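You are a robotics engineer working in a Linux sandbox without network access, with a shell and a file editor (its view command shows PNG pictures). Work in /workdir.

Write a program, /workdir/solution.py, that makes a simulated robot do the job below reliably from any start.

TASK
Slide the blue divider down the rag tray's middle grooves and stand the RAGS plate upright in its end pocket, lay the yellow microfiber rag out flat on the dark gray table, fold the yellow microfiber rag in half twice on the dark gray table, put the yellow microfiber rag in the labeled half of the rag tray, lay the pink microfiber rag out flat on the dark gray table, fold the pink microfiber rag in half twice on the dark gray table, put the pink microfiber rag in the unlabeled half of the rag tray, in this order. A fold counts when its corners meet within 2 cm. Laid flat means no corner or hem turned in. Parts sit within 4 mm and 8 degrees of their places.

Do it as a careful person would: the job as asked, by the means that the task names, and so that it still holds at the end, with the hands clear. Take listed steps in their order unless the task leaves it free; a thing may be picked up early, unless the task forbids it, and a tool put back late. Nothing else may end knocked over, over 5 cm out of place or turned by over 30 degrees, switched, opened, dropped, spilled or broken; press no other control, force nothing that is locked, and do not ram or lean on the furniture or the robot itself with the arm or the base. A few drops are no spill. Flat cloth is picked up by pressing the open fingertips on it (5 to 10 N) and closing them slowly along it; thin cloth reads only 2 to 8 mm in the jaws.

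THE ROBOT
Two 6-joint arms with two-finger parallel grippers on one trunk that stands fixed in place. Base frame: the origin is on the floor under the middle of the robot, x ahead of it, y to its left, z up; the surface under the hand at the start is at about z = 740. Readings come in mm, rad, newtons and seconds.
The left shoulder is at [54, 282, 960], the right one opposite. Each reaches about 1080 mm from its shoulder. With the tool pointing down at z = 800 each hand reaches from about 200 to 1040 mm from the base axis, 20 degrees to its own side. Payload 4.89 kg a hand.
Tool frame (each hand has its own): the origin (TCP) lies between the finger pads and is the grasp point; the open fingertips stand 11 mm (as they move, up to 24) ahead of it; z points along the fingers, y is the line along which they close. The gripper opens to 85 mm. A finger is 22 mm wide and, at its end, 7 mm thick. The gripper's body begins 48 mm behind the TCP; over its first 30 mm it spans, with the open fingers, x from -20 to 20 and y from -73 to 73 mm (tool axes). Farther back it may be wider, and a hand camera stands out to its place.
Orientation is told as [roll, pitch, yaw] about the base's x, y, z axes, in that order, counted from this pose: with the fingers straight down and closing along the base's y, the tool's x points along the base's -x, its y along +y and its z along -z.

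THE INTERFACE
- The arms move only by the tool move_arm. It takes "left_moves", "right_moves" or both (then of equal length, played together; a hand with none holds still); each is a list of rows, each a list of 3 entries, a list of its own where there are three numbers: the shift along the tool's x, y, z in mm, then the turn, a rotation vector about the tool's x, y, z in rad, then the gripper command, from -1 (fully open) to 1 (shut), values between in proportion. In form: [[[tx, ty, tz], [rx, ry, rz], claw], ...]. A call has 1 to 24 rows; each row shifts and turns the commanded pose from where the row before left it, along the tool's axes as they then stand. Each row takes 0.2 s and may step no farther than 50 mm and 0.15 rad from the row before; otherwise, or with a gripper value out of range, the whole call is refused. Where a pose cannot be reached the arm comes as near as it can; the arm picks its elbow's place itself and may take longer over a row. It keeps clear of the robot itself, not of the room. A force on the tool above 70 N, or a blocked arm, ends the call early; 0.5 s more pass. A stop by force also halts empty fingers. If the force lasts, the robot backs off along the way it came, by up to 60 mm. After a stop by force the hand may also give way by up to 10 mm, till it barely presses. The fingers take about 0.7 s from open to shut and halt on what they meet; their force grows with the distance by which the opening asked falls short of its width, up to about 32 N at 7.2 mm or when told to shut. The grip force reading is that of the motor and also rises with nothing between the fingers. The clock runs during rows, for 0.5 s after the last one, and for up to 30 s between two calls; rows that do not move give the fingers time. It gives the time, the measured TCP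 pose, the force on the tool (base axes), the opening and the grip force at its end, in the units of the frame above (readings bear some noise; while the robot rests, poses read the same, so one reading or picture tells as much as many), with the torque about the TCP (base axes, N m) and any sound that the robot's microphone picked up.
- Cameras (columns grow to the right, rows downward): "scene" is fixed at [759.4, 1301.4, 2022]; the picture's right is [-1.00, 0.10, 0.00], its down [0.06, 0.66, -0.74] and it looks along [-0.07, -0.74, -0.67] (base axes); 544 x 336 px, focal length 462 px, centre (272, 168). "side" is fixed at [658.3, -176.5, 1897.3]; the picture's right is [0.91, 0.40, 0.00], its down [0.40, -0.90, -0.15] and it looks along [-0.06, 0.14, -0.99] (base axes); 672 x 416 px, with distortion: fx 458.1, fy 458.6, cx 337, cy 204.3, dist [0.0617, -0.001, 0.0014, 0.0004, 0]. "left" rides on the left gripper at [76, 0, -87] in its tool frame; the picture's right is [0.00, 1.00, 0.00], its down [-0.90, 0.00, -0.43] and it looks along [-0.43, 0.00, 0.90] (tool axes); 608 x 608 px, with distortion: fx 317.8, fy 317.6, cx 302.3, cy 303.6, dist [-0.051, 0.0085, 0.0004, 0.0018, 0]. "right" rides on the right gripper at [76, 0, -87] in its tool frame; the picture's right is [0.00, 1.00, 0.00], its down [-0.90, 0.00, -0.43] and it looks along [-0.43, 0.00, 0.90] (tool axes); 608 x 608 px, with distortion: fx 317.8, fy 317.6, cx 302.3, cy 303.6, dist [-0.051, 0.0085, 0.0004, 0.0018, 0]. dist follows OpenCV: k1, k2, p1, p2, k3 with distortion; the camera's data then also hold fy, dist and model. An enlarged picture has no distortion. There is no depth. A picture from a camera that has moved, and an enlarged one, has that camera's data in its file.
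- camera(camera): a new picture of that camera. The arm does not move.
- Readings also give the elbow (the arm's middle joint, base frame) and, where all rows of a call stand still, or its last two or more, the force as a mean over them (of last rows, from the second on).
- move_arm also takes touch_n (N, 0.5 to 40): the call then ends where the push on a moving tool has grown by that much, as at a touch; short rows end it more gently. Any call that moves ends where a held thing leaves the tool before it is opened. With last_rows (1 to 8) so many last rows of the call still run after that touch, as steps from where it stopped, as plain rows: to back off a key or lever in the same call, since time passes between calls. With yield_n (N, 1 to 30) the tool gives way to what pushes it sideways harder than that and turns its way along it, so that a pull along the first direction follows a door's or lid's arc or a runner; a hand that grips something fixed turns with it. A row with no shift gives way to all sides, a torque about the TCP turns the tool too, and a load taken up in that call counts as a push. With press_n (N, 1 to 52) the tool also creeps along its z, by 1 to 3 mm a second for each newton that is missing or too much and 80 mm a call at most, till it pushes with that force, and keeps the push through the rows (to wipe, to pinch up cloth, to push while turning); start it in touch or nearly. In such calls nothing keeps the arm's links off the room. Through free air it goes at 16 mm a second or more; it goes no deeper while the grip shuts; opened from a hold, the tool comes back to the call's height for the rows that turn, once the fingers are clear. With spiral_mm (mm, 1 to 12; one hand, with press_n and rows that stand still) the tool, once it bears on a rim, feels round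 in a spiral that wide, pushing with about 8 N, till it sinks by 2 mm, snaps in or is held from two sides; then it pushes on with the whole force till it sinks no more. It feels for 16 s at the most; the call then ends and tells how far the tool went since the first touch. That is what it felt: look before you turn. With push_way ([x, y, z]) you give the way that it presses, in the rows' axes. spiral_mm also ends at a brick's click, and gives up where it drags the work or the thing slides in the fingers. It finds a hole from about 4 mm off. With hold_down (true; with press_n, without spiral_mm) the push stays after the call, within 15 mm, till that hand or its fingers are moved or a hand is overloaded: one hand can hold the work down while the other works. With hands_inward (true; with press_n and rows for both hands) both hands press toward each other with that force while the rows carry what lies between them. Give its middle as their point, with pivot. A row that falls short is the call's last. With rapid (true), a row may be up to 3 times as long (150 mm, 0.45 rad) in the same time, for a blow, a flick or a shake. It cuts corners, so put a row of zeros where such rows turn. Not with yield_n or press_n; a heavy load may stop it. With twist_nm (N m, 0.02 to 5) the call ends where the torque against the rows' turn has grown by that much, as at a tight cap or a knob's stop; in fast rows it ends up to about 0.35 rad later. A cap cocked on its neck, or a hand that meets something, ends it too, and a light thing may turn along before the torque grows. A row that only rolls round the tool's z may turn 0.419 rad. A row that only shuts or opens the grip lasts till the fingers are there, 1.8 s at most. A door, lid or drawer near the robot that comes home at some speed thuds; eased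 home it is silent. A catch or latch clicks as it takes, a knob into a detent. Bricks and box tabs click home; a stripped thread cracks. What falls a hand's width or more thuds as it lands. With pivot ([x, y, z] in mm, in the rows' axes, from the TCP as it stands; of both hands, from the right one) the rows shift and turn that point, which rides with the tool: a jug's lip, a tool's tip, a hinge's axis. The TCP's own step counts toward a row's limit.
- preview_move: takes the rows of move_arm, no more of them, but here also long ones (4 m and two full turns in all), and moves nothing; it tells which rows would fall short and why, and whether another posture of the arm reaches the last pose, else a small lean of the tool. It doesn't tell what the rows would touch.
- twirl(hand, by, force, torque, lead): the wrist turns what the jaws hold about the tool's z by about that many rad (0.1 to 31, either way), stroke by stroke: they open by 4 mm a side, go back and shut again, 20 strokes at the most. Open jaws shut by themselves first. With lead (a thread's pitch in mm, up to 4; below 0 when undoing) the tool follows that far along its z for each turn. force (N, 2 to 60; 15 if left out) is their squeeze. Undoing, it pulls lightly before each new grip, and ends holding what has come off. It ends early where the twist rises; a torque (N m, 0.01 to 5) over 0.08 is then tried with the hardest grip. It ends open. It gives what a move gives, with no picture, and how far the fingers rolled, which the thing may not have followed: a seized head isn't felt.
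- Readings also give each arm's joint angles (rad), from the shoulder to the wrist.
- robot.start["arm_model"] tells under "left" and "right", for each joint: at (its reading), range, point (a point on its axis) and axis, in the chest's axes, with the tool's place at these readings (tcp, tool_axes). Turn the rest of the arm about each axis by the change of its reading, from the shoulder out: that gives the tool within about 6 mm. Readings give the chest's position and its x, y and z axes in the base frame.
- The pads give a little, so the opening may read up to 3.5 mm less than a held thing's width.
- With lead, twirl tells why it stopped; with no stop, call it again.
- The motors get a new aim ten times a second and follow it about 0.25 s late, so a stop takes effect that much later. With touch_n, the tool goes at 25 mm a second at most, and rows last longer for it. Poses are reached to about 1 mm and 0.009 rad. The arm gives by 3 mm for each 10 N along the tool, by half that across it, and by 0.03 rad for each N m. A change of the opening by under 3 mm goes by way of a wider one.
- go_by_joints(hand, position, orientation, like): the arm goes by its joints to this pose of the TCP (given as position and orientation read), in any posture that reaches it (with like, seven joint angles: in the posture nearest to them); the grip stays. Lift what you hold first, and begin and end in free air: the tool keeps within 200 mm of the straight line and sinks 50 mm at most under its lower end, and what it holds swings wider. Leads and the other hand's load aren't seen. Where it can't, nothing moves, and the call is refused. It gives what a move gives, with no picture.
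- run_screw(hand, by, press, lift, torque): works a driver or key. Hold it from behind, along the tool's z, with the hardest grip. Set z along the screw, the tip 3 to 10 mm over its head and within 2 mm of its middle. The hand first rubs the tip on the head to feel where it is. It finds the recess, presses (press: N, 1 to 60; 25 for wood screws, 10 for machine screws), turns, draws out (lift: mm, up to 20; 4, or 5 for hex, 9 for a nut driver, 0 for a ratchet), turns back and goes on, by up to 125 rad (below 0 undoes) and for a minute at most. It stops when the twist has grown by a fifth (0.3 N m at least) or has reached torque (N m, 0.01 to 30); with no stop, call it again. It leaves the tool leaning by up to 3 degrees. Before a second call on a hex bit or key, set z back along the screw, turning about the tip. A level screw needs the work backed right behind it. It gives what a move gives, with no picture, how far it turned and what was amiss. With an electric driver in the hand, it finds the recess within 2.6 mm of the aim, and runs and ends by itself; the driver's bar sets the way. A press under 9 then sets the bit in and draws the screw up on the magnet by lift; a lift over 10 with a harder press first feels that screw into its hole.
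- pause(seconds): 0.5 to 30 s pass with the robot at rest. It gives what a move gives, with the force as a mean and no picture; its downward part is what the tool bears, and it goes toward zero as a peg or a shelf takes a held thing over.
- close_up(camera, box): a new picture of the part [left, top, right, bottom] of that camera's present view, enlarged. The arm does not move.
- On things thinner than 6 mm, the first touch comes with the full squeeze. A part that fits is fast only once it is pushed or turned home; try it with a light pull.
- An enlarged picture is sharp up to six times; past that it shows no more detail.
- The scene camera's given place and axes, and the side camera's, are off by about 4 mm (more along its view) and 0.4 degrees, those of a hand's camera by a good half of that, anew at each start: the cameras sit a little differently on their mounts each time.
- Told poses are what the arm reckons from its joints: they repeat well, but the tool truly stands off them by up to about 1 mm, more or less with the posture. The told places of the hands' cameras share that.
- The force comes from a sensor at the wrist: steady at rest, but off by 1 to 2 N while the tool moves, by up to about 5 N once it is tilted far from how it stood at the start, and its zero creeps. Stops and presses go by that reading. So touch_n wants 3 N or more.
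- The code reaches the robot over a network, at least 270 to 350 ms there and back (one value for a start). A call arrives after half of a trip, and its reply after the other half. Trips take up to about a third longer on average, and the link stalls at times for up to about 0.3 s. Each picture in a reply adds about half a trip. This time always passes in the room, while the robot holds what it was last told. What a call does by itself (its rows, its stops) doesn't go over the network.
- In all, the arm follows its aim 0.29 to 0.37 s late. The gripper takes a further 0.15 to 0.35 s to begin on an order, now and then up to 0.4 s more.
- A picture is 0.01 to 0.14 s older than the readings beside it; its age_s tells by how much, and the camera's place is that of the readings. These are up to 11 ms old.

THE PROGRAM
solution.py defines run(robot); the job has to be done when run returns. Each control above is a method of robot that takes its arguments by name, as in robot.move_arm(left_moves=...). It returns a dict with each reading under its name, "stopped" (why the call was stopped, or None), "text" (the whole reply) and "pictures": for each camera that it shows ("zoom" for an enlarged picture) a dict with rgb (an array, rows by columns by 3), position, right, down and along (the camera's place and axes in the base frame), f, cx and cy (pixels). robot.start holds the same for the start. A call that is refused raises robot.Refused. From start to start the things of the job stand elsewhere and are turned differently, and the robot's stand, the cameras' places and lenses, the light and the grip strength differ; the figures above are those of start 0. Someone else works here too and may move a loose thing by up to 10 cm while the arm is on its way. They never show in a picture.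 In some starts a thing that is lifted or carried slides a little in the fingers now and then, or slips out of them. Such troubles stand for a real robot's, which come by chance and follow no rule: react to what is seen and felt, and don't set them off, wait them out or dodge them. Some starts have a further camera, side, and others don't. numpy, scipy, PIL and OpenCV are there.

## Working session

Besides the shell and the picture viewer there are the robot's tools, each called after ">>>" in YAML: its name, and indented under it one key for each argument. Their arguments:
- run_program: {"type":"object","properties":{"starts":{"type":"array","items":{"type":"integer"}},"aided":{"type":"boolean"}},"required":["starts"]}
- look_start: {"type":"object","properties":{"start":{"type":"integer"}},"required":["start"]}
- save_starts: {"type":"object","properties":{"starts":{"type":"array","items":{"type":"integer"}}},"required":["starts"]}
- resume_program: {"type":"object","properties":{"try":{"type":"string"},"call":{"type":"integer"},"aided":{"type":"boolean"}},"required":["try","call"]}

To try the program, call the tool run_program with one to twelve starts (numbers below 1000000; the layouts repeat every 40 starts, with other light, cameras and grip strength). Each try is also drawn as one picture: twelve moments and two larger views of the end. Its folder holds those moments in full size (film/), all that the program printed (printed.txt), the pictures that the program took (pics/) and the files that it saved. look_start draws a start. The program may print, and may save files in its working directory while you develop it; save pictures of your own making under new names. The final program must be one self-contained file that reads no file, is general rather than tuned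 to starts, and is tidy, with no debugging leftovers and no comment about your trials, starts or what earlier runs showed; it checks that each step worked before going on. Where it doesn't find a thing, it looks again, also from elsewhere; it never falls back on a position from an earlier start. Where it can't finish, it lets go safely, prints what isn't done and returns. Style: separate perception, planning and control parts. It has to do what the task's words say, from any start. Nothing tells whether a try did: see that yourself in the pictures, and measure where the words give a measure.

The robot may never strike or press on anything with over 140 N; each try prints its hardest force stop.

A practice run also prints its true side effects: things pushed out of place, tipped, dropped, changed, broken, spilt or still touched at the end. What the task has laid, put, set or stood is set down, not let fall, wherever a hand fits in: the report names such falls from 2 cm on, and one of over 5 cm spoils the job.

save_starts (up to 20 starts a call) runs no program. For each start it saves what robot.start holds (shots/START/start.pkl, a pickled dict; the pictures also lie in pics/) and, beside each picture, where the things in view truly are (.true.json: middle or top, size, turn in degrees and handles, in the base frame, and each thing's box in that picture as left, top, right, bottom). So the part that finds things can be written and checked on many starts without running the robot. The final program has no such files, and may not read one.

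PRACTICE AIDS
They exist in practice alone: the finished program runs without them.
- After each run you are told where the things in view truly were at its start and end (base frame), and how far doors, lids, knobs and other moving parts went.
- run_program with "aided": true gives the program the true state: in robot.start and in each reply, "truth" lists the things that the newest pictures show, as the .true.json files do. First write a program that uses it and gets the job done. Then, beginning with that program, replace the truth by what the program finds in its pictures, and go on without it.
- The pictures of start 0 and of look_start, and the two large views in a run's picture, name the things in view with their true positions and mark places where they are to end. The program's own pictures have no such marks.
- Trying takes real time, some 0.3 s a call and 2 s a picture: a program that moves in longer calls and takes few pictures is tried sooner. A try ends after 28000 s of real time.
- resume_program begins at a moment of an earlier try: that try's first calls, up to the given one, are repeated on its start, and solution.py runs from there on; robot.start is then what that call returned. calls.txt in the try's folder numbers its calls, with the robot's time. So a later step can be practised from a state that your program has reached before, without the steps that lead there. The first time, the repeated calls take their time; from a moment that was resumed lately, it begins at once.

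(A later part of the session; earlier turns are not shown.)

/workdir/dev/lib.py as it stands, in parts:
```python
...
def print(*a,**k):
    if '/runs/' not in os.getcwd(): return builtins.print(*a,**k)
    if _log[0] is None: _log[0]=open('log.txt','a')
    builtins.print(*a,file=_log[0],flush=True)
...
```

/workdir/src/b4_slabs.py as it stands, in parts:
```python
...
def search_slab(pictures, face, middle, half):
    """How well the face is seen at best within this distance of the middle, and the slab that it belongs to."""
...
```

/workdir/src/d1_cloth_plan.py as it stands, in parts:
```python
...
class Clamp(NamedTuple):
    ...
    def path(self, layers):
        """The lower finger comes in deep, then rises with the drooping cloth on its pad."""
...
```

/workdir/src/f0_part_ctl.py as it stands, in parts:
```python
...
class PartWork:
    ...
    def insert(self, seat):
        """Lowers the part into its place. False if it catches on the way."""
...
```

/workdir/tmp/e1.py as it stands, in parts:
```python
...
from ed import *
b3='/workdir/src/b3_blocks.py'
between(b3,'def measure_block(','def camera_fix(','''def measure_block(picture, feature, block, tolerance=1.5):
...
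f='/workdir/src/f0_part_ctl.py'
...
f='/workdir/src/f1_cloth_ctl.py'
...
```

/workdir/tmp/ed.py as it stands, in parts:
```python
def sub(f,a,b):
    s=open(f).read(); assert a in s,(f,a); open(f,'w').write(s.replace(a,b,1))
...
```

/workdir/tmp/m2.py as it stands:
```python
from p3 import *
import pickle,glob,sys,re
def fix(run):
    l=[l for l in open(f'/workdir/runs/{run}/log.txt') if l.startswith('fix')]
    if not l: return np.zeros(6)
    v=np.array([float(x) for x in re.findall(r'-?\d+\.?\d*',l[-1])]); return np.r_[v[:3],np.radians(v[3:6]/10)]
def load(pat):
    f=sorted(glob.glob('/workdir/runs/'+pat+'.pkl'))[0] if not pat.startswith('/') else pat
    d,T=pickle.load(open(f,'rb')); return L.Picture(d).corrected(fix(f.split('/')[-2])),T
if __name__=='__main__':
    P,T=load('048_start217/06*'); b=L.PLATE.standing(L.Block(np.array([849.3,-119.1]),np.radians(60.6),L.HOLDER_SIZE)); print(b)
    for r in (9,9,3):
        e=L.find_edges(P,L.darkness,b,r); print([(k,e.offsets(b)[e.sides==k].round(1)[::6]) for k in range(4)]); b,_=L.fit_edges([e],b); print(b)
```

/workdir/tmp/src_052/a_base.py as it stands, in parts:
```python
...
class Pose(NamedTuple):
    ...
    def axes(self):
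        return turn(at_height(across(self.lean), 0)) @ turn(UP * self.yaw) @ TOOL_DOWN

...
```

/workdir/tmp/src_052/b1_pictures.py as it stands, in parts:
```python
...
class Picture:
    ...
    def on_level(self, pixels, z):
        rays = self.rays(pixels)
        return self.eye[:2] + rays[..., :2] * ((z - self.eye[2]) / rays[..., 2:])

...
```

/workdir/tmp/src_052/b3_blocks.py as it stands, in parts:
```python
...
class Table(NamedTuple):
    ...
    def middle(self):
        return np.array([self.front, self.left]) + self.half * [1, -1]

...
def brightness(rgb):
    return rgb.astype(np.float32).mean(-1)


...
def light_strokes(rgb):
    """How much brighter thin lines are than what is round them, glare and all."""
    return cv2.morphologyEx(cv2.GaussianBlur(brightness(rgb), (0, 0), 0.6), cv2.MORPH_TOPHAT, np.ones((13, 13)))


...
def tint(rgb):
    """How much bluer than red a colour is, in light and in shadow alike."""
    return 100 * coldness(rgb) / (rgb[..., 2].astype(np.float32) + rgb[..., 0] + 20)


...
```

View /workdir/v/a.png

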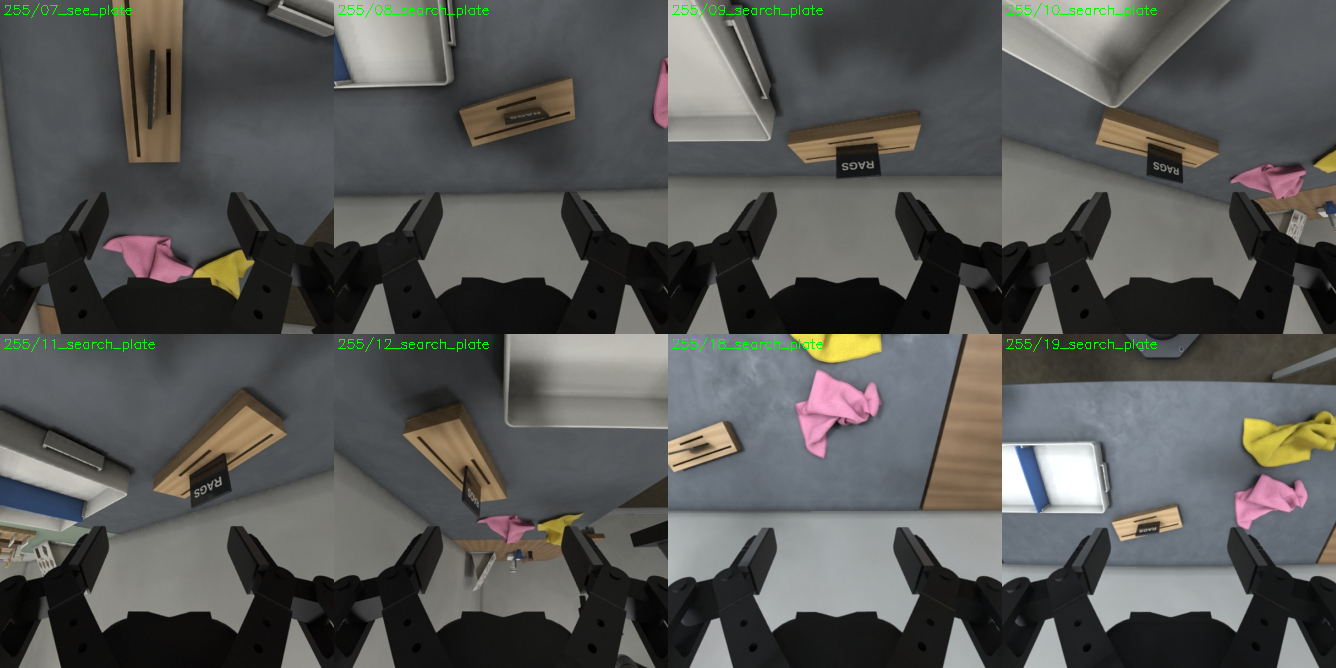

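```bash
cd /workdir && python3 - <<'EOF'
import sys; sys.path.insert(0,'tmp')
from ed import *
sub('src/b3_blocks.py','''    """How much brighter thin lines are than what is round them, glare and all."""
    return cv2.morphologyEx(cv2.GaussianBlur(brightness(rgb), (0, 0), 0.6), cv2.MORPH_TOPHAT, np.ones((13, 13)))''',
'''    """How much brighter thin lines are than what is round them, glare and all, but not on wood or rags."""
    strokes = cv2.morphologyEx(cv2.GaussianBlur(brightness(rgb), (0, 0), 0.6), cv2.MORPH_TOPHAT, np.ones((13, 13)))
    return strokes * (cv2.erode(tint(cv2.GaussianBlur(rgb, (0, 0), 1.0)), np.ones((3, 3))) > -14)''')
EOF
python3 build.py; cd tmp; cat > m9.py <<'EOF'
from m2 import *
import time,multiprocessing as mp
def one(f):
    pic,T=load(f); part=L.PLATE
    s,slab=L.search_slab([pic],part.face,pic.on_level(pic.size*[0.5,0.38],740),380); return f"{f[14:42]} {s:.2f} {slab.middle.round()} {slab.axes[:,2].round(1)}"
fs=[f for p in sys.argv[1:] for f in sorted(glob.glob('/workdir/runs/'+p+'.pkl'))]
with mp.Pool(4) as p: print('\n'.join(p.map(one,fs)))
EOF
OMP_NUM_THREADS=1 python3 m9.py '060_start255/0[89]_*' '060_start255/1[0-3]_*' '060_start255/20_*' '061_start219/0[89]_*' '061_start219/10_*' '052_start2*/*close_plate' | head -40; grep -h -A1 'close_plate' ../runs/052_start2*/log.txt | grep slab | cut -c1-50
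```

```text
2429 lines
060_start255/08_search_plate 0.69 [ 702. -145.  785.] [-0.2  0.7  0.6]
060_start255/09_search_plate 0.97 [828. -30. 797.] [-0.  1.  0.]
060_start255/10_search_plate 0.66 [764.  52. 828.] [-0.2 -0.2  1. ]
060_start255/11_search_plate 0.64 [ 755. -218.  819.] [0.1 0.1 1. ]
060_start255/12_search_plate 0.85 [833. -10. 787.] [-0.  1. -0.]
060_start255/13_search_plate 0.67 [ 803. -457.  715.] [-0.4 -0.1  0.9]
060_start255/20_close_plate. 0.98 [829. -30. 797.] [-0.  1.  0.]
061_start219/08_search_plate 0.70 [ 786. -416.  885.] [-1.  -0.   0.1]
061_start219/09_search_plate 0.99 [ 582. -190.  775.] [1. 0. 0.]
061_start219/10_close_plate. 0.99 [ 582. -190.  775.] [1. 0. 0.]
052_start241/10_close_plate. 0.99 [ 802. -201.  744.] [-0.  0.  1.]
052_start241/12_close_plate. 0.99 [ 775. -184.  745.] [-0.  0.  1.]
052_start243/13_close_plate. 0.97 [ 825. -176.  759.] [0.2 0.3 0.9]
052_start243/17_close_plate. 0.96 [712. -84. 747.] [-0.1  0.1  1. ]
052_start243/21_close_plate. 0.96 [732. -87. 746.] [-0.   0.1  1. ]
052_start243/29_close_plate. 0.65 [ 777. -524.  788.] [ 0.  -0.1  1. ]
052_start255/18_close_plate. 0.98 [829. -30. 797.] [-0.  1.  0.]
052_start255/33_close_plate. 0.98 [829. -30. 797.] [-0.  1.  0.]
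052_start255/48_close_plate. 0.98 [829. -30. 797.] [-0.  1.  0.]
052_start255/63_close_plate. 0.98 [829. -30. 797.] [-0.  1.  0.]
052_start255/78_close_plate. 0.98 [829. -30. 797.] [-0.  1.  0.]
052_start255/93_close_plate. 0.98 [829. -30. 797.] [-0.  1.  0.]
slab 0.99 [ 802.4 -201.   744.6] [-0.1 -0.  10. ]
slab 0.99 [ 774.6 -183.7  744.5] [-0.1  0.2 10. ]
slab 0.96 [ 825.  -175.8  758.6] [2.3 2.2 9.5]
slab 0.96 [710.6 -84.  743.3] [-0.   0.3 10. ]
slab 0.96 [730.6 -87.1 743.4] [ 0.1  0.1 10. ]
slab 0.95 [ 886.5 -427.   772.7] [-0.2 10.   0.5]
slab 0.66 [835.8 -39.6 767.3] [-0.4 -9.7 -2.5]
slab 0.68 [843.3 -20.6 742.7] [-1.7 -0.9  9.8]
slab 0.68 [842.6 -22.6 760.5] [ 1.2 -9.8 -1.5]
slab 0.68 [850.5 -18.3 736.7] [-1.7 -1.3  9.8]
slab 0.67 [840.  -40.3 764.6] [ 0.2 -9.7 -2.3]
slab 0.67 [885.6 -39.1 730.7] [-0.1 -9.9 -1. ]
```

```bash
cd /workdir; ls; wc -l src/*; cat build.py; cat src/d3_fallen_plan.py
```

```text
build.py
dev
mont.py
pics
runs
shots
solution.py
src
start0
summ.py
tmp
v
   179 src/a_base.py
    86 src/b1_pictures.py
   182 src/b2_rags.py
   187 src/b3_blocks.py
   156 src/b4_slabs.py
   151 src/c_kin.py
   142 src/d0_part_plan.py
   144 src/d1_cloth_plan.py
   133 src/d2_fold_plan.py
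   127 src/d3_fallen_plan.py
   107 src/e1_arms.py
   164 src/e2_scene.py
   267 src/f0_part_ctl.py
   366 src/f1_cloth_ctl.py
    38 src/g_job.py
  2429 total
import sys,glob,re
final='final' in sys.argv; tail=[a for a in sys.argv[1:] if a.endswith('.py')]
files=sorted(glob.glob('/workdir/src/[a-f]*.py'))+(tail or sorted(glob.glob('/workdir/src/g*.py')))
s=''.join(open(f).read() for f in files)
if final: s=''.join(l for l in s.splitlines(True) if not l.rstrip().endswith('#dev'))
else:
    log=open('/workdir/dev/devlog.py').read()
    log=log[:log.index('def snap(')]+log[log.index('def corners('):log.index('def cached(')]+log[log.index('def spread('):]
    s=s.replace('\nTABLE_Z = ',"import types; dev=types.ModuleType('dev'); exec("+repr(log)+",dev.__dict__)\nTABLE_Z = ",1)
open('/workdir/solution.py','w').write(s); compile(s,'solution.py','exec'); print(len(s.splitlines()),'lines')


# ---------------------------------------------------------------- planning: a part that has fallen

JUT = 21.0


def tray_walls(tray):
    length, width, height = tray.size
    walls = [([0, side * (width - 4) / 2], length, 4) for side in (1, -1)] + [([-190, 0], 4, width), ([196, 0], 16, width)]
    return [Block(tray.world([*at, 0])[:2], tray.angle, np.array([*size, height])) for at, *size in walls]


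def side_views(point, ways, blocks):
    """Those slanting views of the point, along these ways, for which the right hand has reach and room."""
    poses = (aloft("right", slanting_view("right", point, way), 890) for way in ways)
    return [pose for pose in poses if followable("right", [pose], blocks)]


def search_views(near, blocks):
    """Viewpoints that show a part near this place, whether it lies or stands."""
    ways = direction(np.array([0, 1, -1, 2, -2]) * np.pi / 4)
    return [overhead("right", at_height(near, TABLE_Z), 280, 0.0), *side_views(at_height(near, TABLE_Z + 50), ways, blocks)]


def facing_views(part, slab, blocks):
    """Viewpoints from which one of the slab's faces is seen well."""
    if slab.axes[2, 2] < 0.6:
        ways = direction(heading(-slab.axes[2]) + np.array([0, 0.5, -0.5, np.pi, np.pi + 0.5, np.pi - 0.5]))
        return side_views(slab.middle, ways, blocks)[:1]
    views = ([viewpoint("right", slab.middle, 60 + 0.8 * part.length, yaw + slew) for slew in (0, 0.4, -0.4)]
             for yaw in both_ways(slab.axes[0]))
    return [max(poses, key=lambda pose: within_reach("right", pose)) for poses in views]


def top_first(slab, holder):
    """The divider's long edges look alike. Its top is the higher one, or, toppled, the one farther from the holder."""
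    return slab if slab.axes[1] @ at_height(0.3 * unit(slab.middle[:2] - holder.middle), 1) > 0 else slab.moved(0, UP * np.pi)


def righting_path(part, slab, along, yaw):
    """Open fingers go over the top edge of a part that leans, and raise it about its foot till it stands."""
    tilt, way = np.arccos(slab.axes[1, 2]), unit(slab.axes[1, :2])
    foot = slab.world([along, -PART_HEIGHT / 2]) - slab.axes[2] * part.thickness / 2

    def pose(angle, slack, rows):
        top = PART_HEIGHT * direction(np.pi / 2 - angle)
        tip = top * np.interp(angle, [0, 1], [1 - part.grip / PART_HEIGHT, 0.68])
        opening = top[0] - tip[0] + part.thickness / np.cos(angle) + slack
        return tips_at(foot[:2] + way * (top[0] + tip[0]) / 2, foot[2] - TABLE_Z + tip[1], yaw, UPRIGHT, opening, rows)

    first = pose(tilt, 20, 8)
    return [aloft("right", first.raised(45), TABLE_Z), first, *(pose(angle, 4, 3) for angle in np.linspace(tilt, 0, 5))]


def plan_righting(part, slab, blocks):
    """The righting path nearest to the part's middle for which the hand has room; None if the part lies too flat."""
    if slab.axes[1, 2] < 0.5:
        return None
    paths = (righting_path(part, slab, share * (part.length - 70), yaw)
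             for share in (0, 0.3, -0.3, 0.45, -0.45, 0.6, -0.6) for yaw in both_ways(across(direction(slab.angle))))
    return next((path for path in paths if followable("right", path, blocks)), None)


class Pinch(NamedTuple):
    """A grip on a lying part's long edges, this far along it and this way round."""
    along: float
    flip: float

    def pose(self, slab, depth, opening=72.0, rows=1):
        """The hand with its fingertips this far beyond the slab's face."""
        axes = slab.axes.T @ turn(UP * self.flip) @ TOOL_DOWN
        point = slab.world([self.along, 0]) + axes[:, 2] * (depth - tip_reach(opening))
        return Pose(point, *yaw_and_lean(axes), opening, rows)

    def is_free(self, slab, blocks):
        return slab.axes[2, 2] > 0.85 and followable("right", [self.pose(slab, depth) for depth in (-60, -3)], blocks)


def plan_pinch(part, slab, blocks):
    """The pinch nearest to the part's middle for which the hand has room; or None."""
    pinches = [Pinch(share * (part.length - 70), flip) for share in (0, 0.2, -0.2, 0.4, -0.4) for flip in (0.0, np.pi)]
    return min((pinch for pinch in pinches if pinch.is_free(slab, blocks)), default=None,
               key=lambda pinch: abs(pinch.along) + abs(pinch.pose(slab, 0).yaw))


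def plan_freeing(part, slab, blocks, table):
    """The path of a fingertip that drags the part by the least that lets it lie flat with room to be pinched."""
    start, height = slab.middle[:2], slab.middle[2] - TABLE_Z + 8 + 12 * norm(slab.axes[2, :2])
    for distance, angle in itertools.product(range(30, 260, 20), np.arange(12) * np.pi / 6):
        goal = Slab.level(start + direction(angle) * distance, 6, slab.angle)
        outline = goal.corners(part)[:, :2]
        if ((abs(outline - table.middle) < table.half).all()
                and all(gap_between(outline, block.outline) > 8 for block in blocks) and plan_pinch(part, goal, blocks)):
            further = goal.middle[:2] + direction(angle) * 12
            for yaw in both_ways(across(direction(angle))):
                path = [held_at("right", xy, height, yaw) for xy in np.linspace(start, further, 5)]
                if followable("right", path, blocks):
                    return path
    raise Trouble(f"there is no room to take hold of the fallen {part.name}")


def edge_grip(part, front, y, slant, yaw):
    """The fingers squeeze a part's top edge, which juts out over the table's, and tip the part up between them."""
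    clamp, rise = Clamp(np.array([front, y]), JUT, yaw, 0.0, slant, slant), np.pi / 2 - slant

    def pose(angle):
        x, height = [PART_HEIGHT - JUT, 0] + PART_HEIGHT * direction(np.pi - angle) + JUT * direction(-rise)
        gap = (part.thickness + JUT * np.sin(rise - angle)) / np.cos(rise - angle)
        return clamp.pose(clamp.tips + AHEAD * x, height, slant, gap).but(opening=0.0, rows=3)

    first = pose(0)
    return [first.but(point=first.point - first.axes[:, 2] * 70, opening=48.0), first.but(opening=48.0, rows=4),
            first.but(opening=30.0, rows=2), *(pose(angle) for angle in np.linspace(0, rise, 5))]


def plan_edge_grip(part, pinch, front, blocks, rags):
    """Where on the table's front edge the part is laid, clear of all else, and the path that grips it there."""
    for slant, y in itertools.product((0.8, 0.75, 0.65), sorted(np.arange(-300, 260, 20), key=abs)):
        room = rectangle(np.array([front + 15, y]), 0, 80, part.length + 30)
        slab = Slab.level([front + PART_HEIGHT / 2 - JUT, y], part.thickness, np.pi / 2)
        if all(gap_between(room, other) > 0 for other in [*rags, *(b.outline for b in blocks)]) and pinch.is_free(slab, blocks):
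            for yaw in (np.pi / 2, -np.pi / 2):
                path = edge_grip(part, front, y, slant, yaw)
                if followable("right", path, blocks):
                    return slab, path
    raise Trouble(f"there is no room at the table's edge to take the {part.name} anew")
```

```bash
cd /workdir; cat src/f0_part_ctl.py; cat src/g_job.py
```

```text
# ---------------------------------------------------------------- control: the flat parts

CARRY_Z = 885.0
NUDGES = ((0, 0), (0, 0), (0, 0), (0, 0.7), (0, -0.7), (0.8, 0), (-0.8, 0))


class PartWork:
    """The right hand's work of taking a part from the holder to its place on the tray."""

    def __init__(self, arms, scene, part):
        self.arms, self.scene, self.part = arms, scene, part
        self.flip = self.offset = 0.0
        self.last_place = None

    def draw_nearer(self):
        """Shifts the tray and the holder, if the upright hand doesn't reach the part's places in them."""
        scene, part = self.scene, self.part
        for _ in range(4):
            tray, holder = scene.tray, scene.holder
            for_tray = reach_shift(grip_pose(part, part.seated(tray)).raised(50), tray, [holder], scene.table)
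            for_holder = reach_shift(grip_pose(part, part.standing(holder)).raised(30), holder, [tray], scene.table)
            dev.note('nearer', for_tray, for_holder)  #dev
            if for_tray is not None:
                scene.drag("tray", for_tray)
            elif for_holder is not None:
                scene.drag("holder", for_holder)
            else:
                return
        raise Trouble("the tray or the holder stays out of reach")

    def holds(self):
        return "right" in self.arms.loaded and self.arms.width("right") > self.arms.asked["right"] + 1

    def holds_by_top(self):
        return self.holds() and abs(self.arms.width("right") - self.part.thickness) < 2.5

    def grip(self, path, middle):
        """Follows the path with open fingers over the top edge of the part whose middle is here, and lifts it."""
        arms, grip = self.arms, path[-1].but(opening=0.0)
        arms.go({"right": path[0]})
        arms.must({"right": path[1:]}, touch_n=8)
        arms.must({"right": [grip.but(opening=min(10, path[-1].opening)), grip.but(rows=2)]})
        arms.loaded.add("right")
        if not self.holds_by_top():
            self.let_go()
            raise Trouble(f"the fingers miss the {self.part.name}")
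        self.offset = (middle[:2] - arms.pose("right").point[:2]) @ grip.axes[:2, 0]
        arms.look("right"); dev.keep('gripped'); dev.note('offset', round(self.offset, 2))  #dev
        arms.must({"right": [grip.raised(28).but(rows=4), aloft("right", grip, CARRY_Z)]}, speed=150)

    def take_from_holder(self):
        """Takes the part from its slot in the holder. False if it isn't there."""
        scene, part = self.scene, self.part
        for attempt in range(3):
            if attempt:
                scene.find_holder()
            self.draw_nearer()
            expected = part.standing(scene.holder)
            yaw = expected.angle + plan_flips(part, expected, part.seated(scene.tray))[0]
            over = expected.world([0, 0, expected.size[2]]) - at_height(direction(yaw) * (part.length - 70) / 2, 0)
            standing = measure_standing(self.arms.look_from("right", overhead("right", over, 110, yaw)), part, expected)
            dev.keep('see_' + part.name); dev.note('standing', standing and (standing.middle, round(np.degrees(standing.angle), 2), standing.middle - expected.middle))  #dev
            if standing:
                flip, self.flip = plan_flips(part, standing, part.seated(scene.tray))
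                grip = grip_pose(part, standing, flip).but(opening=26, rows=8)
                self.grip([aloft("right", grip, grip.point[2] + part.grip + 12), grip], standing.middle)
                return True
        return False

    def take_fallen(self):
        """Takes the part from wherever it has got to."""
        scene, part = self.scene, self.part
        other = DIVIDER.seated(scene.tray) if part is PLATE else PLATE.standing(scene.holder)
        blocks = [*tray_walls(scene.tray), scene.holder, other, scene.table.wall]
        self.flip = plan_flips(part, part.seated(scene.tray), part.seated(scene.tray))[1]
        for _ in range(4):
            slab = scene.find_part(part, self.last_place)
            self.last_place = slab.middle
            if part is DIVIDER:
                slab = top_first(slab, scene.holder)
            path = plan_righting(part, slab, blocks)
            if path:
                return self.grip(path, slab.middle)
            pinch = plan_pinch(part, slab, blocks)
            if pinch:
                return self.take_lying(slab, pinch)
            self.arms.rub({"right": plan_freeing(part, slab, blocks, scene.table)}, 40, 5)
        raise Trouble(f"the fallen {part.name} can't be freed")

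    def pinch_up(self, slab, pinch):
        """Lifts a lying part by its long edges, with a light squeeze from which it doesn't spring."""
        arms = self.arms
        arms.go({"right": pinch.pose(slab, -60)})
        arms.must({"right": [pinch.pose(slab, -14)]})
        arms.move({"right": [pinch.pose(slab, 9, rows=10)]}, touch_n=4)
        depth = (slab.middle - arms.pose("right").tips) @ slab.axes[2]
        shut = pinch.pose(slab, depth, PART_HEIGHT).but(opening=PART_HEIGHT - 3)
        arms.must({"right": [shut.but(rows=6), shut.but(rows=3)]})
        dev.result('pinch', round(depth, 1), (slab.axes[:, 2] * 10).round(), arms.width("right"), arms.reading['right_grasp_force'])  #dev
        arms.loaded.add("right")
        arms.must({"right": [shut.raised(15).but(rows=3), aloft("right", shut, CARRY_Z)]}, speed=120)
        return shut.opening

    def take_lying(self, slab, pinch):
        """Lays the part with its top edge out over the table's edge, and grips it by that."""
        arms, scene, part = self.arms, self.scene, self.part
        rags = [hull(scene.find_rag(colour)) for colour in ("yellow", "pink")]
        goal, path = plan_edge_grip(part, pinch, scene.table.front, scene.blocks, rags)
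        laid = pinch.pose(goal, part.thickness, PART_HEIGHT).but(opening=self.pinch_up(slab, pinch))
        arms.go({"right": aloft("right", laid, CARRY_Z, AHEAD * 90)})
        if abs(arms.width("right") - PART_HEIGHT) > 1.7:
            raise Trouble(f"the {part.name} has slipped in the fingers")
        arms.must({"right": [laid.raised(60)]}, speed=120)
        self.lower(laid.raised(15), laid.raised(-4))
        self.let_go()
        arms.go({"right": path[0]})
        arms.look("right"); dev.keep('edge_' + part.name)  #dev
        arms.move({"right": path[1:]}, speed=120)
        arms.loaded.add("right")
        arms.look("right"); dev.keep('edged_' + part.name)  #dev
        arms.must({"right": [aloft("right", path[-1].raised(20), 0, AHEAD * 60),
                             aloft("right", path[-1].but(lean=UPRIGHT), CARRY_Z, AHEAD * 100)]}, speed=120)
        self.offset = 0.0

    def lower(self, start, goal):
        """Lowers the part slowly till it touches. Returns by how much it stays above the goal."""
        self.arms.must({"right": [start]})
        self.arms.move({"right": [goal.but(rows=int(norm(goal.point - start.point) / 1.8))]}, touch_n=3.5)
        if not self.holds():
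            raise Trouble(f"the {self.part.name} has slipped out of the fingers")
        now = self.arms.pose("right"); dev.note('  ended', ((now.point - goal.point) @ goal.axes * 10).round(), round(wrap(now.yaw - goal.yaw) * 1e3), now.lean * 1e3, self.arms.reading['right_moment'])  #dev
        return self.arms.pose("right").point[2] - goal.point[2]

    def insert(self, seat):
        """Lowers the part into its place. False if it catches on the way."""
        start = seat.raised(64 + PART_HEIGHT - self.part.seat_top)
        if self.part is PLATE:
            over, dipped, righting = corner_first(seat)
            if self.lower(over, dipped) > 2:
                return False
            self.arms.must({"right": righting})
            self.arms.look("right"); dev.keep('righted'); dev.result('righted', self.arms.force("right"))  #dev
            start = righting[-1].but()
        for _ in range(3):
            short = self.lower(start, seat.raised(-6)) - 6
            dev.result(self.part.name, 'short', round(short, 1))  #dev
            if short < self.part.catch:
                return True
            path = feeling_path(seat.raised(short))
            self.arms.must({"right": path})
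            dev.result('felt', self.arms.force("right"))  #dev
            start = path[-1].but()
        return False

    def let_go(self):
        """The fingers first open by so little that the part settles between them."""
        pose, width = self.arms.aim("right"), max(self.arms.width("right"), self.part.thickness)
        self.arms.loaded.clear()
        self.last_place = pose.point
        loose = pose.but(opening=width + 3.5)
        self.arms.move({"right": [loose, loose.but(rows=5), pose.but(opening=width + 19, rows=4)]})
        self.arms.rise(["right"], 50)

    def lower_into_tray(self):
        """Lowers the part onto the tray's floor. Returns the pose in which the hand grips a part that stands there."""
        part, tray = self.part, self.scene.tray
        standing = part.upright(tray.world([0 if part is DIVIDER else 95, 0, 0]), tray.angle, 3 + PART_HEIGHT)
        pose = grip_pose(part, standing, plan_flips(part, standing, standing)[0])
        self.arms.go({"right": aloft("right", pose, CARRY_Z)})
        self.lower(pose.raised(36), pose.raised(-36))
        return pose

    def grip_anew(self):
        """Lets the part stand on the tray's floor between loosened fingers, till they have it square by its middle."""
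        arms, part = self.arms, self.part
        for _ in range(3):
            grip = self.lower_into_tray()
            grip = grip.but(point=grip.point + grip.axes[:, 0] * self.offset)
            loose = arms.aim("right").but(opening=part.thickness + 3.5)
            arms.move({"right": [loose, loose.but(rows=5)]})
            arms.move({"right": [grip.but(opening=loose.opening, rows=5), grip.but(rows=4)]})
            arms.must({"right": [grip.raised(30).but(rows=4)]})
            if not self.holds_by_top():
                raise Trouble(f"the {part.name} has slipped out of the fingers")
            self.offset = offset_in_hand(arms.look("right"), part, arms.pose("right"))
            dev.keep('anew_' + part.name); dev.result('anew', round(self.offset, 1), dev.in_hand(arms, part))  #dev
            if abs(self.offset) < 3:
                return

    def aim(self):
        """Holds the part over its place and measures the tray. Returns the pose in which the part is seated."""
        arms, scene, part = self.arms, self.scene, self.part
        for _ in range(4):
            seated = part.seated(scene.tray)
            inward = -direction(scene.tray.angle) * (0 if part is DIVIDER else 18)
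            picture = arms.look_from("right", aloft("right", grip_pose(part, seated, self.flip), CARRY_Z, inward))
            tray = measure_block(picture, brightness, scene.tray)
            dev.keep('hover'); dev.note('tray', tray and (tray.middle - scene.tray.middle, round(np.degrees(tray.angle - scene.tray.angle), 2)))  #dev
            if tray and norm(part.seated(tray).middle - seated.middle) < 6:
                scene.tray = tray
                seat = grip_pose(part, part.seated(tray), self.flip)
                return seat.but(point=seat.point - seat.axes[:, 0] * self.offset)
            scene.find_tray()
        raise Trouble("the tray can't be measured")

    def is_seated(self):
        """Seen from the side, against the tray's white floor, the top edge tells both place and height."""
        scene, part = self.scene, self.part
        seated = part.seated(scene.tray)
        views = [viewpoint("right", seated.world([0, 0, seated.size[2]]), 110, scene.tray.angle + np.pi + slew)
                 for slew in (0, 0.3, -0.3)]
        picture = self.arms.look_from("right", max(views, key=lambda pose: within_reach("right", pose)))
        scene.tray = measure_block(picture, brightness, scene.tray) or scene.tray
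        seated = part.seated(scene.tray)
        seen = measure_block(picture, part.feature, seated)
        dev.keep('seated'); dev.result(part.name, 'seen', seen and (turned(seen.middle - seated.middle, -seated.angle), round(np.degrees(seen.angle - seated.angle), 1)))  #dev
        if seen is None:
            return False
        along, outward = turned(seen.middle - seated.middle, -seated.angle)
        return abs(along) < 8 and -3 < outward < 4.5 and abs(seen.angle - seated.angle) < 0.05

    def put_down(self):
        """Leaves in the tray what the hand may still hold."""
        if self.holds():
            self.lower_into_tray()
            self.let_go()
        self.arms.loaded.clear()

    def take_again(self):
        """After trouble, gets a true hold of the part, wherever it is. False if it sits in its place after all."""
        if self.arms.loaded or self.last_place is None:
            self.last_place = self.arms.pose("right").point
        if not self.holds_by_top():
            self.put_down()
        self.scene.find_tray()
        if not self.holds():
            if self.is_seated():
                return False
            if not self.take_from_holder():
                self.take_fallen()
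        self.grip_anew()
        return True

    def install(self, attempt):
        arms, part = self.arms, self.part
        if attempt:
            if not self.take_again():
                return
        elif not self.take_from_holder():
            raise Trouble(f"the {part.name} is not in its holder")
        if not attempt: dev.mishap(self)  #dev
        seat = self.aim()
        if not self.insert(seat.but(point=seat.point + seat.axes[:, :2] @ NUDGES[attempt])):
            arms.look("right"); dev.keep('stuck')  #dev
            arms.must({"right": [aloft("right", seat, CARRY_Z)]}, speed=100)
            raise Trouble(f"the {part.name} catches on an edge")
        self.let_go()
        if not self.is_seated():
            raise Trouble(f"the {part.name} doesn't sit in its place")

    def fit(self):
        try:
            retried(self.install, len(NUDGES))
        finally:
            self.put_down()


# ---------------------------------------------------------------- the job

def prepare_for_rags(arms, scene):
    scene.choose_work_places()
    pink = ClothWork(arms, scene, "pink")
    retried(pink.park)
    yellow = ClothWork(arms, scene, "yellow")
    retried(lambda _: yellow.part_from(pink), 2)


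def run(robot):
    robot = dev.Spy(robot)  #dev
    arms = Arms(robot)
    scene = Scene(arms)
    todo = [
        ("find the tray and the holder", lambda: retried(scene.survey)),
        ("slide the divider down the tray's grooves", PartWork(arms, scene, DIVIDER).fit),
        ("stand the plate in the tray's pocket", PartWork(arms, scene, PLATE).fit),
        ("put back what was drawn nearer", lambda: retried(scene.put_back)),
        ("make room on the table", lambda: prepare_for_rags(arms, scene)),
        ("flatten, fold and stow the yellow rag", lambda: ClothWork(arms, scene, "yellow").put_away(labeled=True)),
        ("flatten, fold and stow the pink rag", lambda: ClothWork(arms, scene, "pink").put_away(labeled=False)),
    ]
    try:
        while todo:
            todo[0][1]()
            todo.pop(0)
        print("The job is done.")
    except (Trouble, robot.Refused) as trouble:
        dev.result('TROUBLE', trouble); dev.note('TROUBLE', trouble)  #dev
        print(f"Stopped: {trouble}.\nNot done: " + "; ".join(name for name, _ in todo) + ".")
    try:
        retried(lambda _: arms.go({}), 2)
    except (Trouble, robot.Refused) as trouble:
        print(f"The hands are not back at rest: {trouble}.")
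    dev.result('end', arms.reading['clock'])  #dev
```

```bash
cd /workdir; cat src/a_base.py src/b1_pictures.py src/b4_slabs.py
```

```text
"""Fits the rag tray's divider and plate, then flattens, folds and stows two rags.

Parts of this file: geometry, perception, planning, control, the job.
Lengths are in mm, angles in rad and forces in N, all in the robot's base frame.
"""
import copy
import itertools
import re
from typing import Callable, NamedTuple

import cv2
import numpy as np
from scipy import ndimage, optimize
from scipy.spatial.transform import Rotation

TABLE_Z = 740.0
HANDS = ("left", "right")
SIDE = {"left": 1, "right": -1}


class Trouble(Exception):
    """A step did not go as planned."""


# ---------------------------------------------------------------- geometry

UP = np.array([0.0, 0.0, 1.0])
AHEAD = np.array([1.0, 0.0])
LEFT = np.array([0.0, 1.0])
UPRIGHT = np.zeros(2)
TOOL_DOWN = np.diag([-1.0, 1.0, -1.0])


def norm(v):
    return np.linalg.norm(v, axis=-1)


def unit(v):
    v = np.asarray(v, float)
    return v / np.maximum(norm(v), 1e-9)[..., None]


def across(v):
    """The level vector v, turned by a quarter turn to the left."""
    return np.stack([-v[..., 1], v[..., 0]], -1)


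def heading(v):
    return np.arctan2(v[..., 1], v[..., 0])


def direction(angle):
    return np.stack([np.cos(angle), np.sin(angle)], -1)


def wrap(angle):
    return (angle + np.pi) % (2 * np.pi) - np.pi


def at_height(xy, z):
    xy = np.asarray(xy, float)[..., :2]
    return np.concatenate([xy, np.broadcast_to(z, xy.shape[:-1])[..., None]], -1)


def turn(rotation_vector):
    return cv2.Rodrigues(np.asarray(rotation_vector, float))[0]


def rectangle(middle, angle, length, width):
    along = direction(angle)
    signs = np.array([[1, 1], [-1, 1], [-1, -1], [1, -1]]) / 2
    return middle[:2] + signs @ np.array([along * length, across(along) * width])


def turned(v, angle):
    return v * np.cos(angle) + across(v) * np.sin(angle)


def box_middle(points):
    return (points.min(0) + points.max(0)) / 2


def hull(points):
    return cv2.convexHull(np.asarray(points, np.float32))[:, 0].astype(float)


def gap_between(first, second):
    """The widest straight gap between two convex polygons; below zero where they overlap."""
    normals = unit(across(np.vstack([np.roll(p, 1, 0) - p for p in (first, second)])))
    a, b = first @ normals.T, second @ normals.T
    return np.maximum(b.min(0) - a.max(0), a.min(0) - b.max(0)).max()


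class Block(NamedTuple):
    """A box that stands on the table, with its length along `angle`."""
    middle: np.ndarray
    angle: float
    size: np.ndarray

    @property
    def outline(self):
        return rectangle(self.middle, self.angle, *self.size[:2])

    def reversed(self):
        return self._replace(angle=wrap(self.angle + np.pi))

    def facing(self, angle):
        """The same box, with the end that points nearer to this angle as its front end."""
        return self if np.cos(self.angle - angle) > 0 else self.reversed()

    def shifted(self, by):
        return self._replace(middle=self.middle + by)

    def world(self, points):
        """Points given along, across and above the box's middle on the table, in the base frame."""
        points = np.asarray(points, float)
        return at_height(self.middle + turned(points[..., :2], self.angle), TABLE_Z + points[..., 2])

    def distance(self, points):
        local = at_height(abs(turned(points[..., :2] - self.middle, -self.angle)), points[..., 2] - TABLE_Z)
        return norm(np.maximum(local - self.size * [0.5, 0.5, 1], 0))


def tip_reach(opening):
    """How far the fingertips stand ahead of the TCP at this opening."""
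    return np.sqrt(57.3 ** 2 - (opening / 2 - 5.5) ** 2) - 32.8


class Pose(NamedTuple):
    """A hand's pose: turned by yaw, then with its wrist leant toward `lean` by that vector's length."""
    point: np.ndarray
    yaw: float = 0.0
    lean: np.ndarray = UPRIGHT
    opening: float = 85.0
    rows: int = 1

    @property
    def axes(self):
        return turn(at_height(across(self.lean), 0)) @ turn(UP * self.yaw) @ TOOL_DOWN

    @property
    def tips(self):
        return self.point + self.axes[:, 2] * tip_reach(self.opening)

    def but(self, **changes):
        return self._replace(**{"rows": 1, **changes})

    def raised(self, by):
        return self.but(point=self.point + UP * by)

    def above(self, z):
        return self.raised(max(0.0, z - self.point[2]))

    def toward(self, other, share):
        return Pose(*(a + (b - a) * share for a, b in zip(self[:4], other[:4])))


def yaw_and_lean(axes):
    lean = -unit(axes[:2, 2]) * np.arctan2(norm(axes[:2, 2]), -axes[2, 2])
    return heading((turn(at_height(across(lean), 0)).T @ axes @ TOOL_DOWN)[:, 0]), lean


def tipped(yaw, lean, more):
    """Yaw and lean of a hand that is leant once more."""
    new_yaw, new_lean = yaw_and_lean(turn(at_height(across(more), 0)) @ Pose(None, yaw, lean).axes)
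    return yaw + wrap(new_yaw - yaw), new_lean


def tips_at(xy, height, yaw, lean=UPRIGHT, opening=0.0, rows=1):
    """The pose with the fingertips' middle over xy and their lowest edge at this height over the table."""
    axes = Pose(None, yaw, lean).axes
    sag = 11 * abs(axes[2, 0]) + (opening / 2 + 7) * abs(axes[2, 1])
    point = at_height(xy, TABLE_Z + height + sag) - axes[:, 2] * tip_reach(opening)
    return Pose(point, yaw, lean, opening, rows)


def closing_along(way):
    """The yaw at which the fingers close along this way; half a turn more does so too."""
    return heading(way) - np.pi / 2


# ---------------------------------------------------------------- perception: pictures

class Picture:
    """A picture with its camera's model."""

    def __init__(self, data):
        self.rgb = np.ascontiguousarray(data["rgb"])
        self.eye = np.array(data["position"], float)
        self.axes = unit([data["right"], data["down"], data["along"]])
        self.focal = np.array([data["f"], data.get("fy", data["f"])], float)
        self.centre = np.array([data["cx"], data["cy"]], float)
        self.dist = np.array(data.get("dist", np.zeros(5)), float)
        self.size = np.array(self.rgb.shape[1::-1])

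    def corrected(self, fix):
        """The picture with its camera shifted (mm) and turned (rad) along its own axes."""
        other = copy.copy(self)
        other.eye, other.axes = self.eye + fix[:3] @ self.axes, turn(fix[3:]) @ self.axes
        return other

    def _distorted(self, flat):
        k1, k2, p1, p2, k3 = self.dist
        x, y = flat[..., 0], flat[..., 1]
        r = np.minimum(x * x + y * y, 3)
        gain = 1 + r * (k1 + r * (k2 + r * k3))
        return np.stack([x * gain + 2 * p1 * x * y + p2 * (r + 2 * x * x),
                         y * gain + p1 * (r + 2 * y * y) + 2 * p2 * x * y], -1)

    def pixels(self, points):
        seen = (np.asarray(points, float) - self.eye) @ self.axes.T
        return self.centre + self.focal * self._distorted(seen[..., :2] / np.maximum(seen[..., 2:], 1e-3))

    def rays(self, pixels):
        flat = wanted = (np.asarray(pixels, float) - self.centre) / self.focal
        for _ in range(6):
            flat = flat + wanted - self._distorted(flat)
        return at_height(flat, 1.0) @ self.axes

    def on_level(self, pixels, z):
        rays = self.rays(pixels)
        return self.eye[:2] + rays[..., :2] * ((z - self.eye[2]) / rays[..., 2:])

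    def shows(self, points):
        pixels = self.pixels(points)
        return ((pixels > 3) & (pixels < self.size - 4)).all(-1)

    def colours(self, points, image=None):
        pixels = self.pixels(points).astype(np.float32)
        return cv2.remap(self.rgb if image is None else image, pixels[..., 0], pixels[..., 1], cv2.INTER_LINEAR)

    def box_round(self, points):
        pixels = self.pixels(points)
        half = min(np.ptp(pixels, axis=0).max(), self.size.min()) / 2
        middle = np.clip(box_middle(pixels), half, self.size - half)
        return [*(middle - half), *(middle + half)]


class TopView:
    """A picture redrawn as a map of one level, with +x up and +y to the left."""

    def __init__(self, picture, middle, half, z=TABLE_Z + 2, grain=1.0):
        self.middle, self.grain = np.array(middle[:2], float), grain
        self.half = np.ceil(np.broadcast_to(half, 2) / grain)
        rows, columns = np.mgrid[:2 * self.half[0], :2 * self.half[1]]
        self.points = self.world(np.stack([columns, rows], -1))
        self.rgb = picture.colours(at_height(self.points, z))
        self.shown = picture.shows(at_height(self.points, z))

    def world(self, pixels):
        return self.middle - (np.asarray(pixels, float)[..., ::-1] - self.half) * self.grain
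    def pixel(self, points): return (self.half - (np.asarray(points, float)[..., :2] - self.middle) / self.grain)[..., ::-1]  #dev


def colour_mask(rgb, colour):
    r, g, b = np.moveaxis(cv2.GaussianBlur(rgb, (0, 0), 0.7).astype(np.float32) + 4, -1, 0)
    if colour == "yellow":
        return (b < 0.56 * g) & (g > 0.78 * r) & (g < 1.2 * r) & (g > 30)
    return (g < 0.78 * r) & (b > 1.02 * g) & (r > 40)


def largest_outline(mask):
    closed = cv2.morphologyEx(mask.astype(np.uint8), cv2.MORPH_CLOSE, np.ones((3, 3)))
    contours, _ = cv2.findContours(closed, cv2.RETR_EXTERNAL, cv2.CHAIN_APPROX_NONE)
    return max(contours, key=cv2.contourArea)[:, 0] if contours else None


# ---------------------------------------------------------------- perception: the flat parts

PART_HEIGHT = 58.0
CAMERA_AHEAD = 76.0
LETTERING = """
...+..+..........++..........+####+......+#####+..
#########+......####.......+########....#########.
####++####......####+.....+###+.+####..+###...###.
##+.....##+....+#####.....###.....###..+##+....++.
##+.....###....##+.##....+##+..........+###+......
##+....+##+....##..##+...###............######+...
##########....+##..+##...###....#####....+#######.
#########.....###++###...+##....#####+......+####+
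###..+##+.....########+..+##+.....+##+.........###
##+...+##....+#########...###......##+.+##.....###
##+....###...##+.....##+..+###+.++###+.+###+++###+
##+.....##+..##......###...#########+...#########.
+#......+#+..#+......+#+.....#####+......++####+..
"""


class Face(NamedTuple):
    """What tells a part's face: a pattern in this feature, with a pixel for each mm, so far above its middle."""
    pattern: np.ndarray
    feature: Callable
    above: float


BLUE_FACE = Face(np.pad(np.ones((58, 188), np.float32), 10), blueness, 0.0)
LETTERED_FACE = Face(np.pad(np.float32([[".+#".index(c) for c in row] for row in LETTERING.split()]), 5), light_strokes, 10.0)


class Part(NamedTuple):
    """A flat part: where it stands in the holder, where it goes along the tray, and how deep it is gripped.

    If it stops by `catch` or more over its place, it has caught on an edge; by less, it has slid in the fingers.
    `feature` tells it from the tray; its tint, of `least_tint` or more, tells it from the holder."""
    name: str
    length: float
    thickness: float
    in_holder: float
    in_tray: float
    seat_top: float
    grip: float
    catch: float
    feature: Callable
    least_tint: float
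    face: Face

    def upright(self, middle, angle, top):
        return Block(middle[:2], angle, np.array([self.length, self.thickness, top]))

    def standing(self, holder):
        return self.upright(holder.world([0, self.in_holder, 0]), holder.angle, 64.0)

    def seated(self, tray):
        return self.upright(tray.world([self.in_tray, 0, 0]), tray.angle - np.pi / 2, self.seat_top)


DIVIDER = Part("divider", 188.0, 4.0, -22.0, 0.0, 61.0, 28.0, 32.0, coldness, 20.0, BLUE_FACE)
PLATE = Part("plate", 70.0, 5.0, 22.0, 195.2, 69.0, 23.0, 16.0, darkness, -14.0, LETTERED_FACE)


def measure_standing(picture, part, expected):
    """The upright part's exact place, against the holder's wood; None if it isn't there."""
    block = measure_block(picture, tint, expected)
    top = block and block.world([[[along * part.length, 0, block.size[2]] for along in np.linspace(-0.4, 0.4, 20)]])
    return block if block and np.median(tint(picture.colours(top))) > part.least_tint else None


def offset_in_hand(picture, part, pose):
    """How far along the tool's x an upright part sits off the fingers, by its end against the tray's floor."""
    top = tip_reach(part.thickness) - part.grip
    offsets, depth = np.arange(-15, 15, 0.2), top if part.length / 2 > CAMERA_AHEAD else top + PART_HEIGHT
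    points = np.array([[[part.length / 2 + x, y, depth] for x in offsets] for y in (-0.7, 0, 0.7)])
    profile = picture.colours(pose.point + points @ pose.axes.T, part.feature(picture.rgb)).mean(0)
    return offsets[0] + 0.2 * steepest_drops(profile[None], 2.0)[0][0]


class Slab(NamedTuple):
    """A flat part in any position: the middle of the face that shows, and the ways along it, up it and out of it."""
    middle: np.ndarray
    axes: np.ndarray

    @classmethod
    def level(cls, middle, height, angle):
        return cls(at_height(middle, TABLE_Z + height), turn(UP * angle).T)

    @property
    def angle(self):
        return heading(self.axes[0])

    def world(self, points):
        return self.middle + np.asarray(points, float) @ self.axes[:2]

    def moved(self, shift, rotation=np.zeros(3)):
        return Slab(self.middle + shift, turn(rotation).T @ self.axes)

    def corners(self, part):
        return self.world(rectangle(np.zeros(2), 0, part.length, PART_HEIGHT))


def plane_grid(size, grain):
    """Points of a plane in rows and columns as in a picture, about its origin."""
    rows, columns = np.indices(size) - (np.array(size)[:, None, None] - 1) / 2
    return np.stack([columns, -rows], -1) * grain


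def fit_pattern(pictures, face, slab):
    """How well the face's pattern suits the pictures at best near this slab, and where."""
    grid, images = plane_grid(face.pattern.shape, 1.0), [face.feature(picture.rgb) for picture in pictures]

    def standard(patch, blur):
        patch = cv2.GaussianBlur(patch, (0, 0), blur)
        return ((patch - patch.mean()) / np.hypot(patch.std(), 1e-3)).ravel() / np.sqrt(2 * patch.size)

    def misfit(x, wanted, blur):
        points = slab.moved(x[:3], x[3:] / 50).world(grid)
        patches = [ndimage.map_coordinates(image, picture.pixels(points).T[::-1], float, order=1).T
                   for picture, image in zip(pictures, images)]
        return np.hstack([standard(patch, blur) - wanted for patch in patches])

    x = np.zeros(6)
    for blur in (2.5, 0.8):
        fit = optimize.least_squares(misfit, x, args=(standard(face.pattern, blur), blur), max_nfev=15)
        x = fit.x
    return 1 - 2 * fit.cost / len(pictures), slab.moved(x[:3], x[3:] / 50)


def match_level(picture, face, middle, half, height):
    """The level slab at this height, within this distance of the middle, that looks most like the face's pattern."""
    grain, image, matches = 1.5, face.feature(picture.rgb), []
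    pattern = cv2.resize(face.pattern, None, fx=1 / grain, fy=1 / grain, interpolation=cv2.INTER_AREA)
    grid = plane_grid([int(2 * half / grain)] * 2, grain)
    dither = np.float32(6 * (-1) ** np.indices(grid.shape[:2]).sum(0))
    for angle in np.arange(0, 2 * np.pi, 0.12):
        level = Slab.level(middle, height, angle)
        score = cv2.matchTemplate(picture.colours(level.world(grid), image) + dither, pattern, cv2.TM_CCOEFF_NORMED)
        at = np.array(np.unravel_index(score.argmax(), score.shape)) + np.array(pattern.shape) // 2
        matches.append((score.max(), level._replace(middle=level.world(grid[tuple(at)]))))
    return max(matches, key=lambda match: match[0])[1]


def search_slab(pictures, face, middle, half):
    """How well the face is seen at best within this distance of the middle, and the slab that it belongs to."""
    first = pictures[0]
    tilts = [[tilt, 0, 0] for tilt in (0, 0.8, -0.8, 1.5, -1.5)] + [[0, tilt, 0] for tilt in (1.5, -1.5)]
    guesses = [level.moved(0, np.array(tilt))
               for level in (match_level(first, face, middle, half, height) for height in (6, 33, 60)) for tilt in tilts]
    score, slab = max((fit_pattern([first], face, guess) for guess in guesses
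                       if guess.axes[2] @ (first.eye - guess.middle) > 0), key=lambda fit: fit[0])
    score, slab = fit_pattern(pictures, face, slab)
    slab = slab.moved(-slab.axes[1] * face.above)
    return score, slab if slab.axes[2] @ (first.eye - slab.middle) > 0 else slab.moved(0, np.array([0, np.pi, 0]))
```

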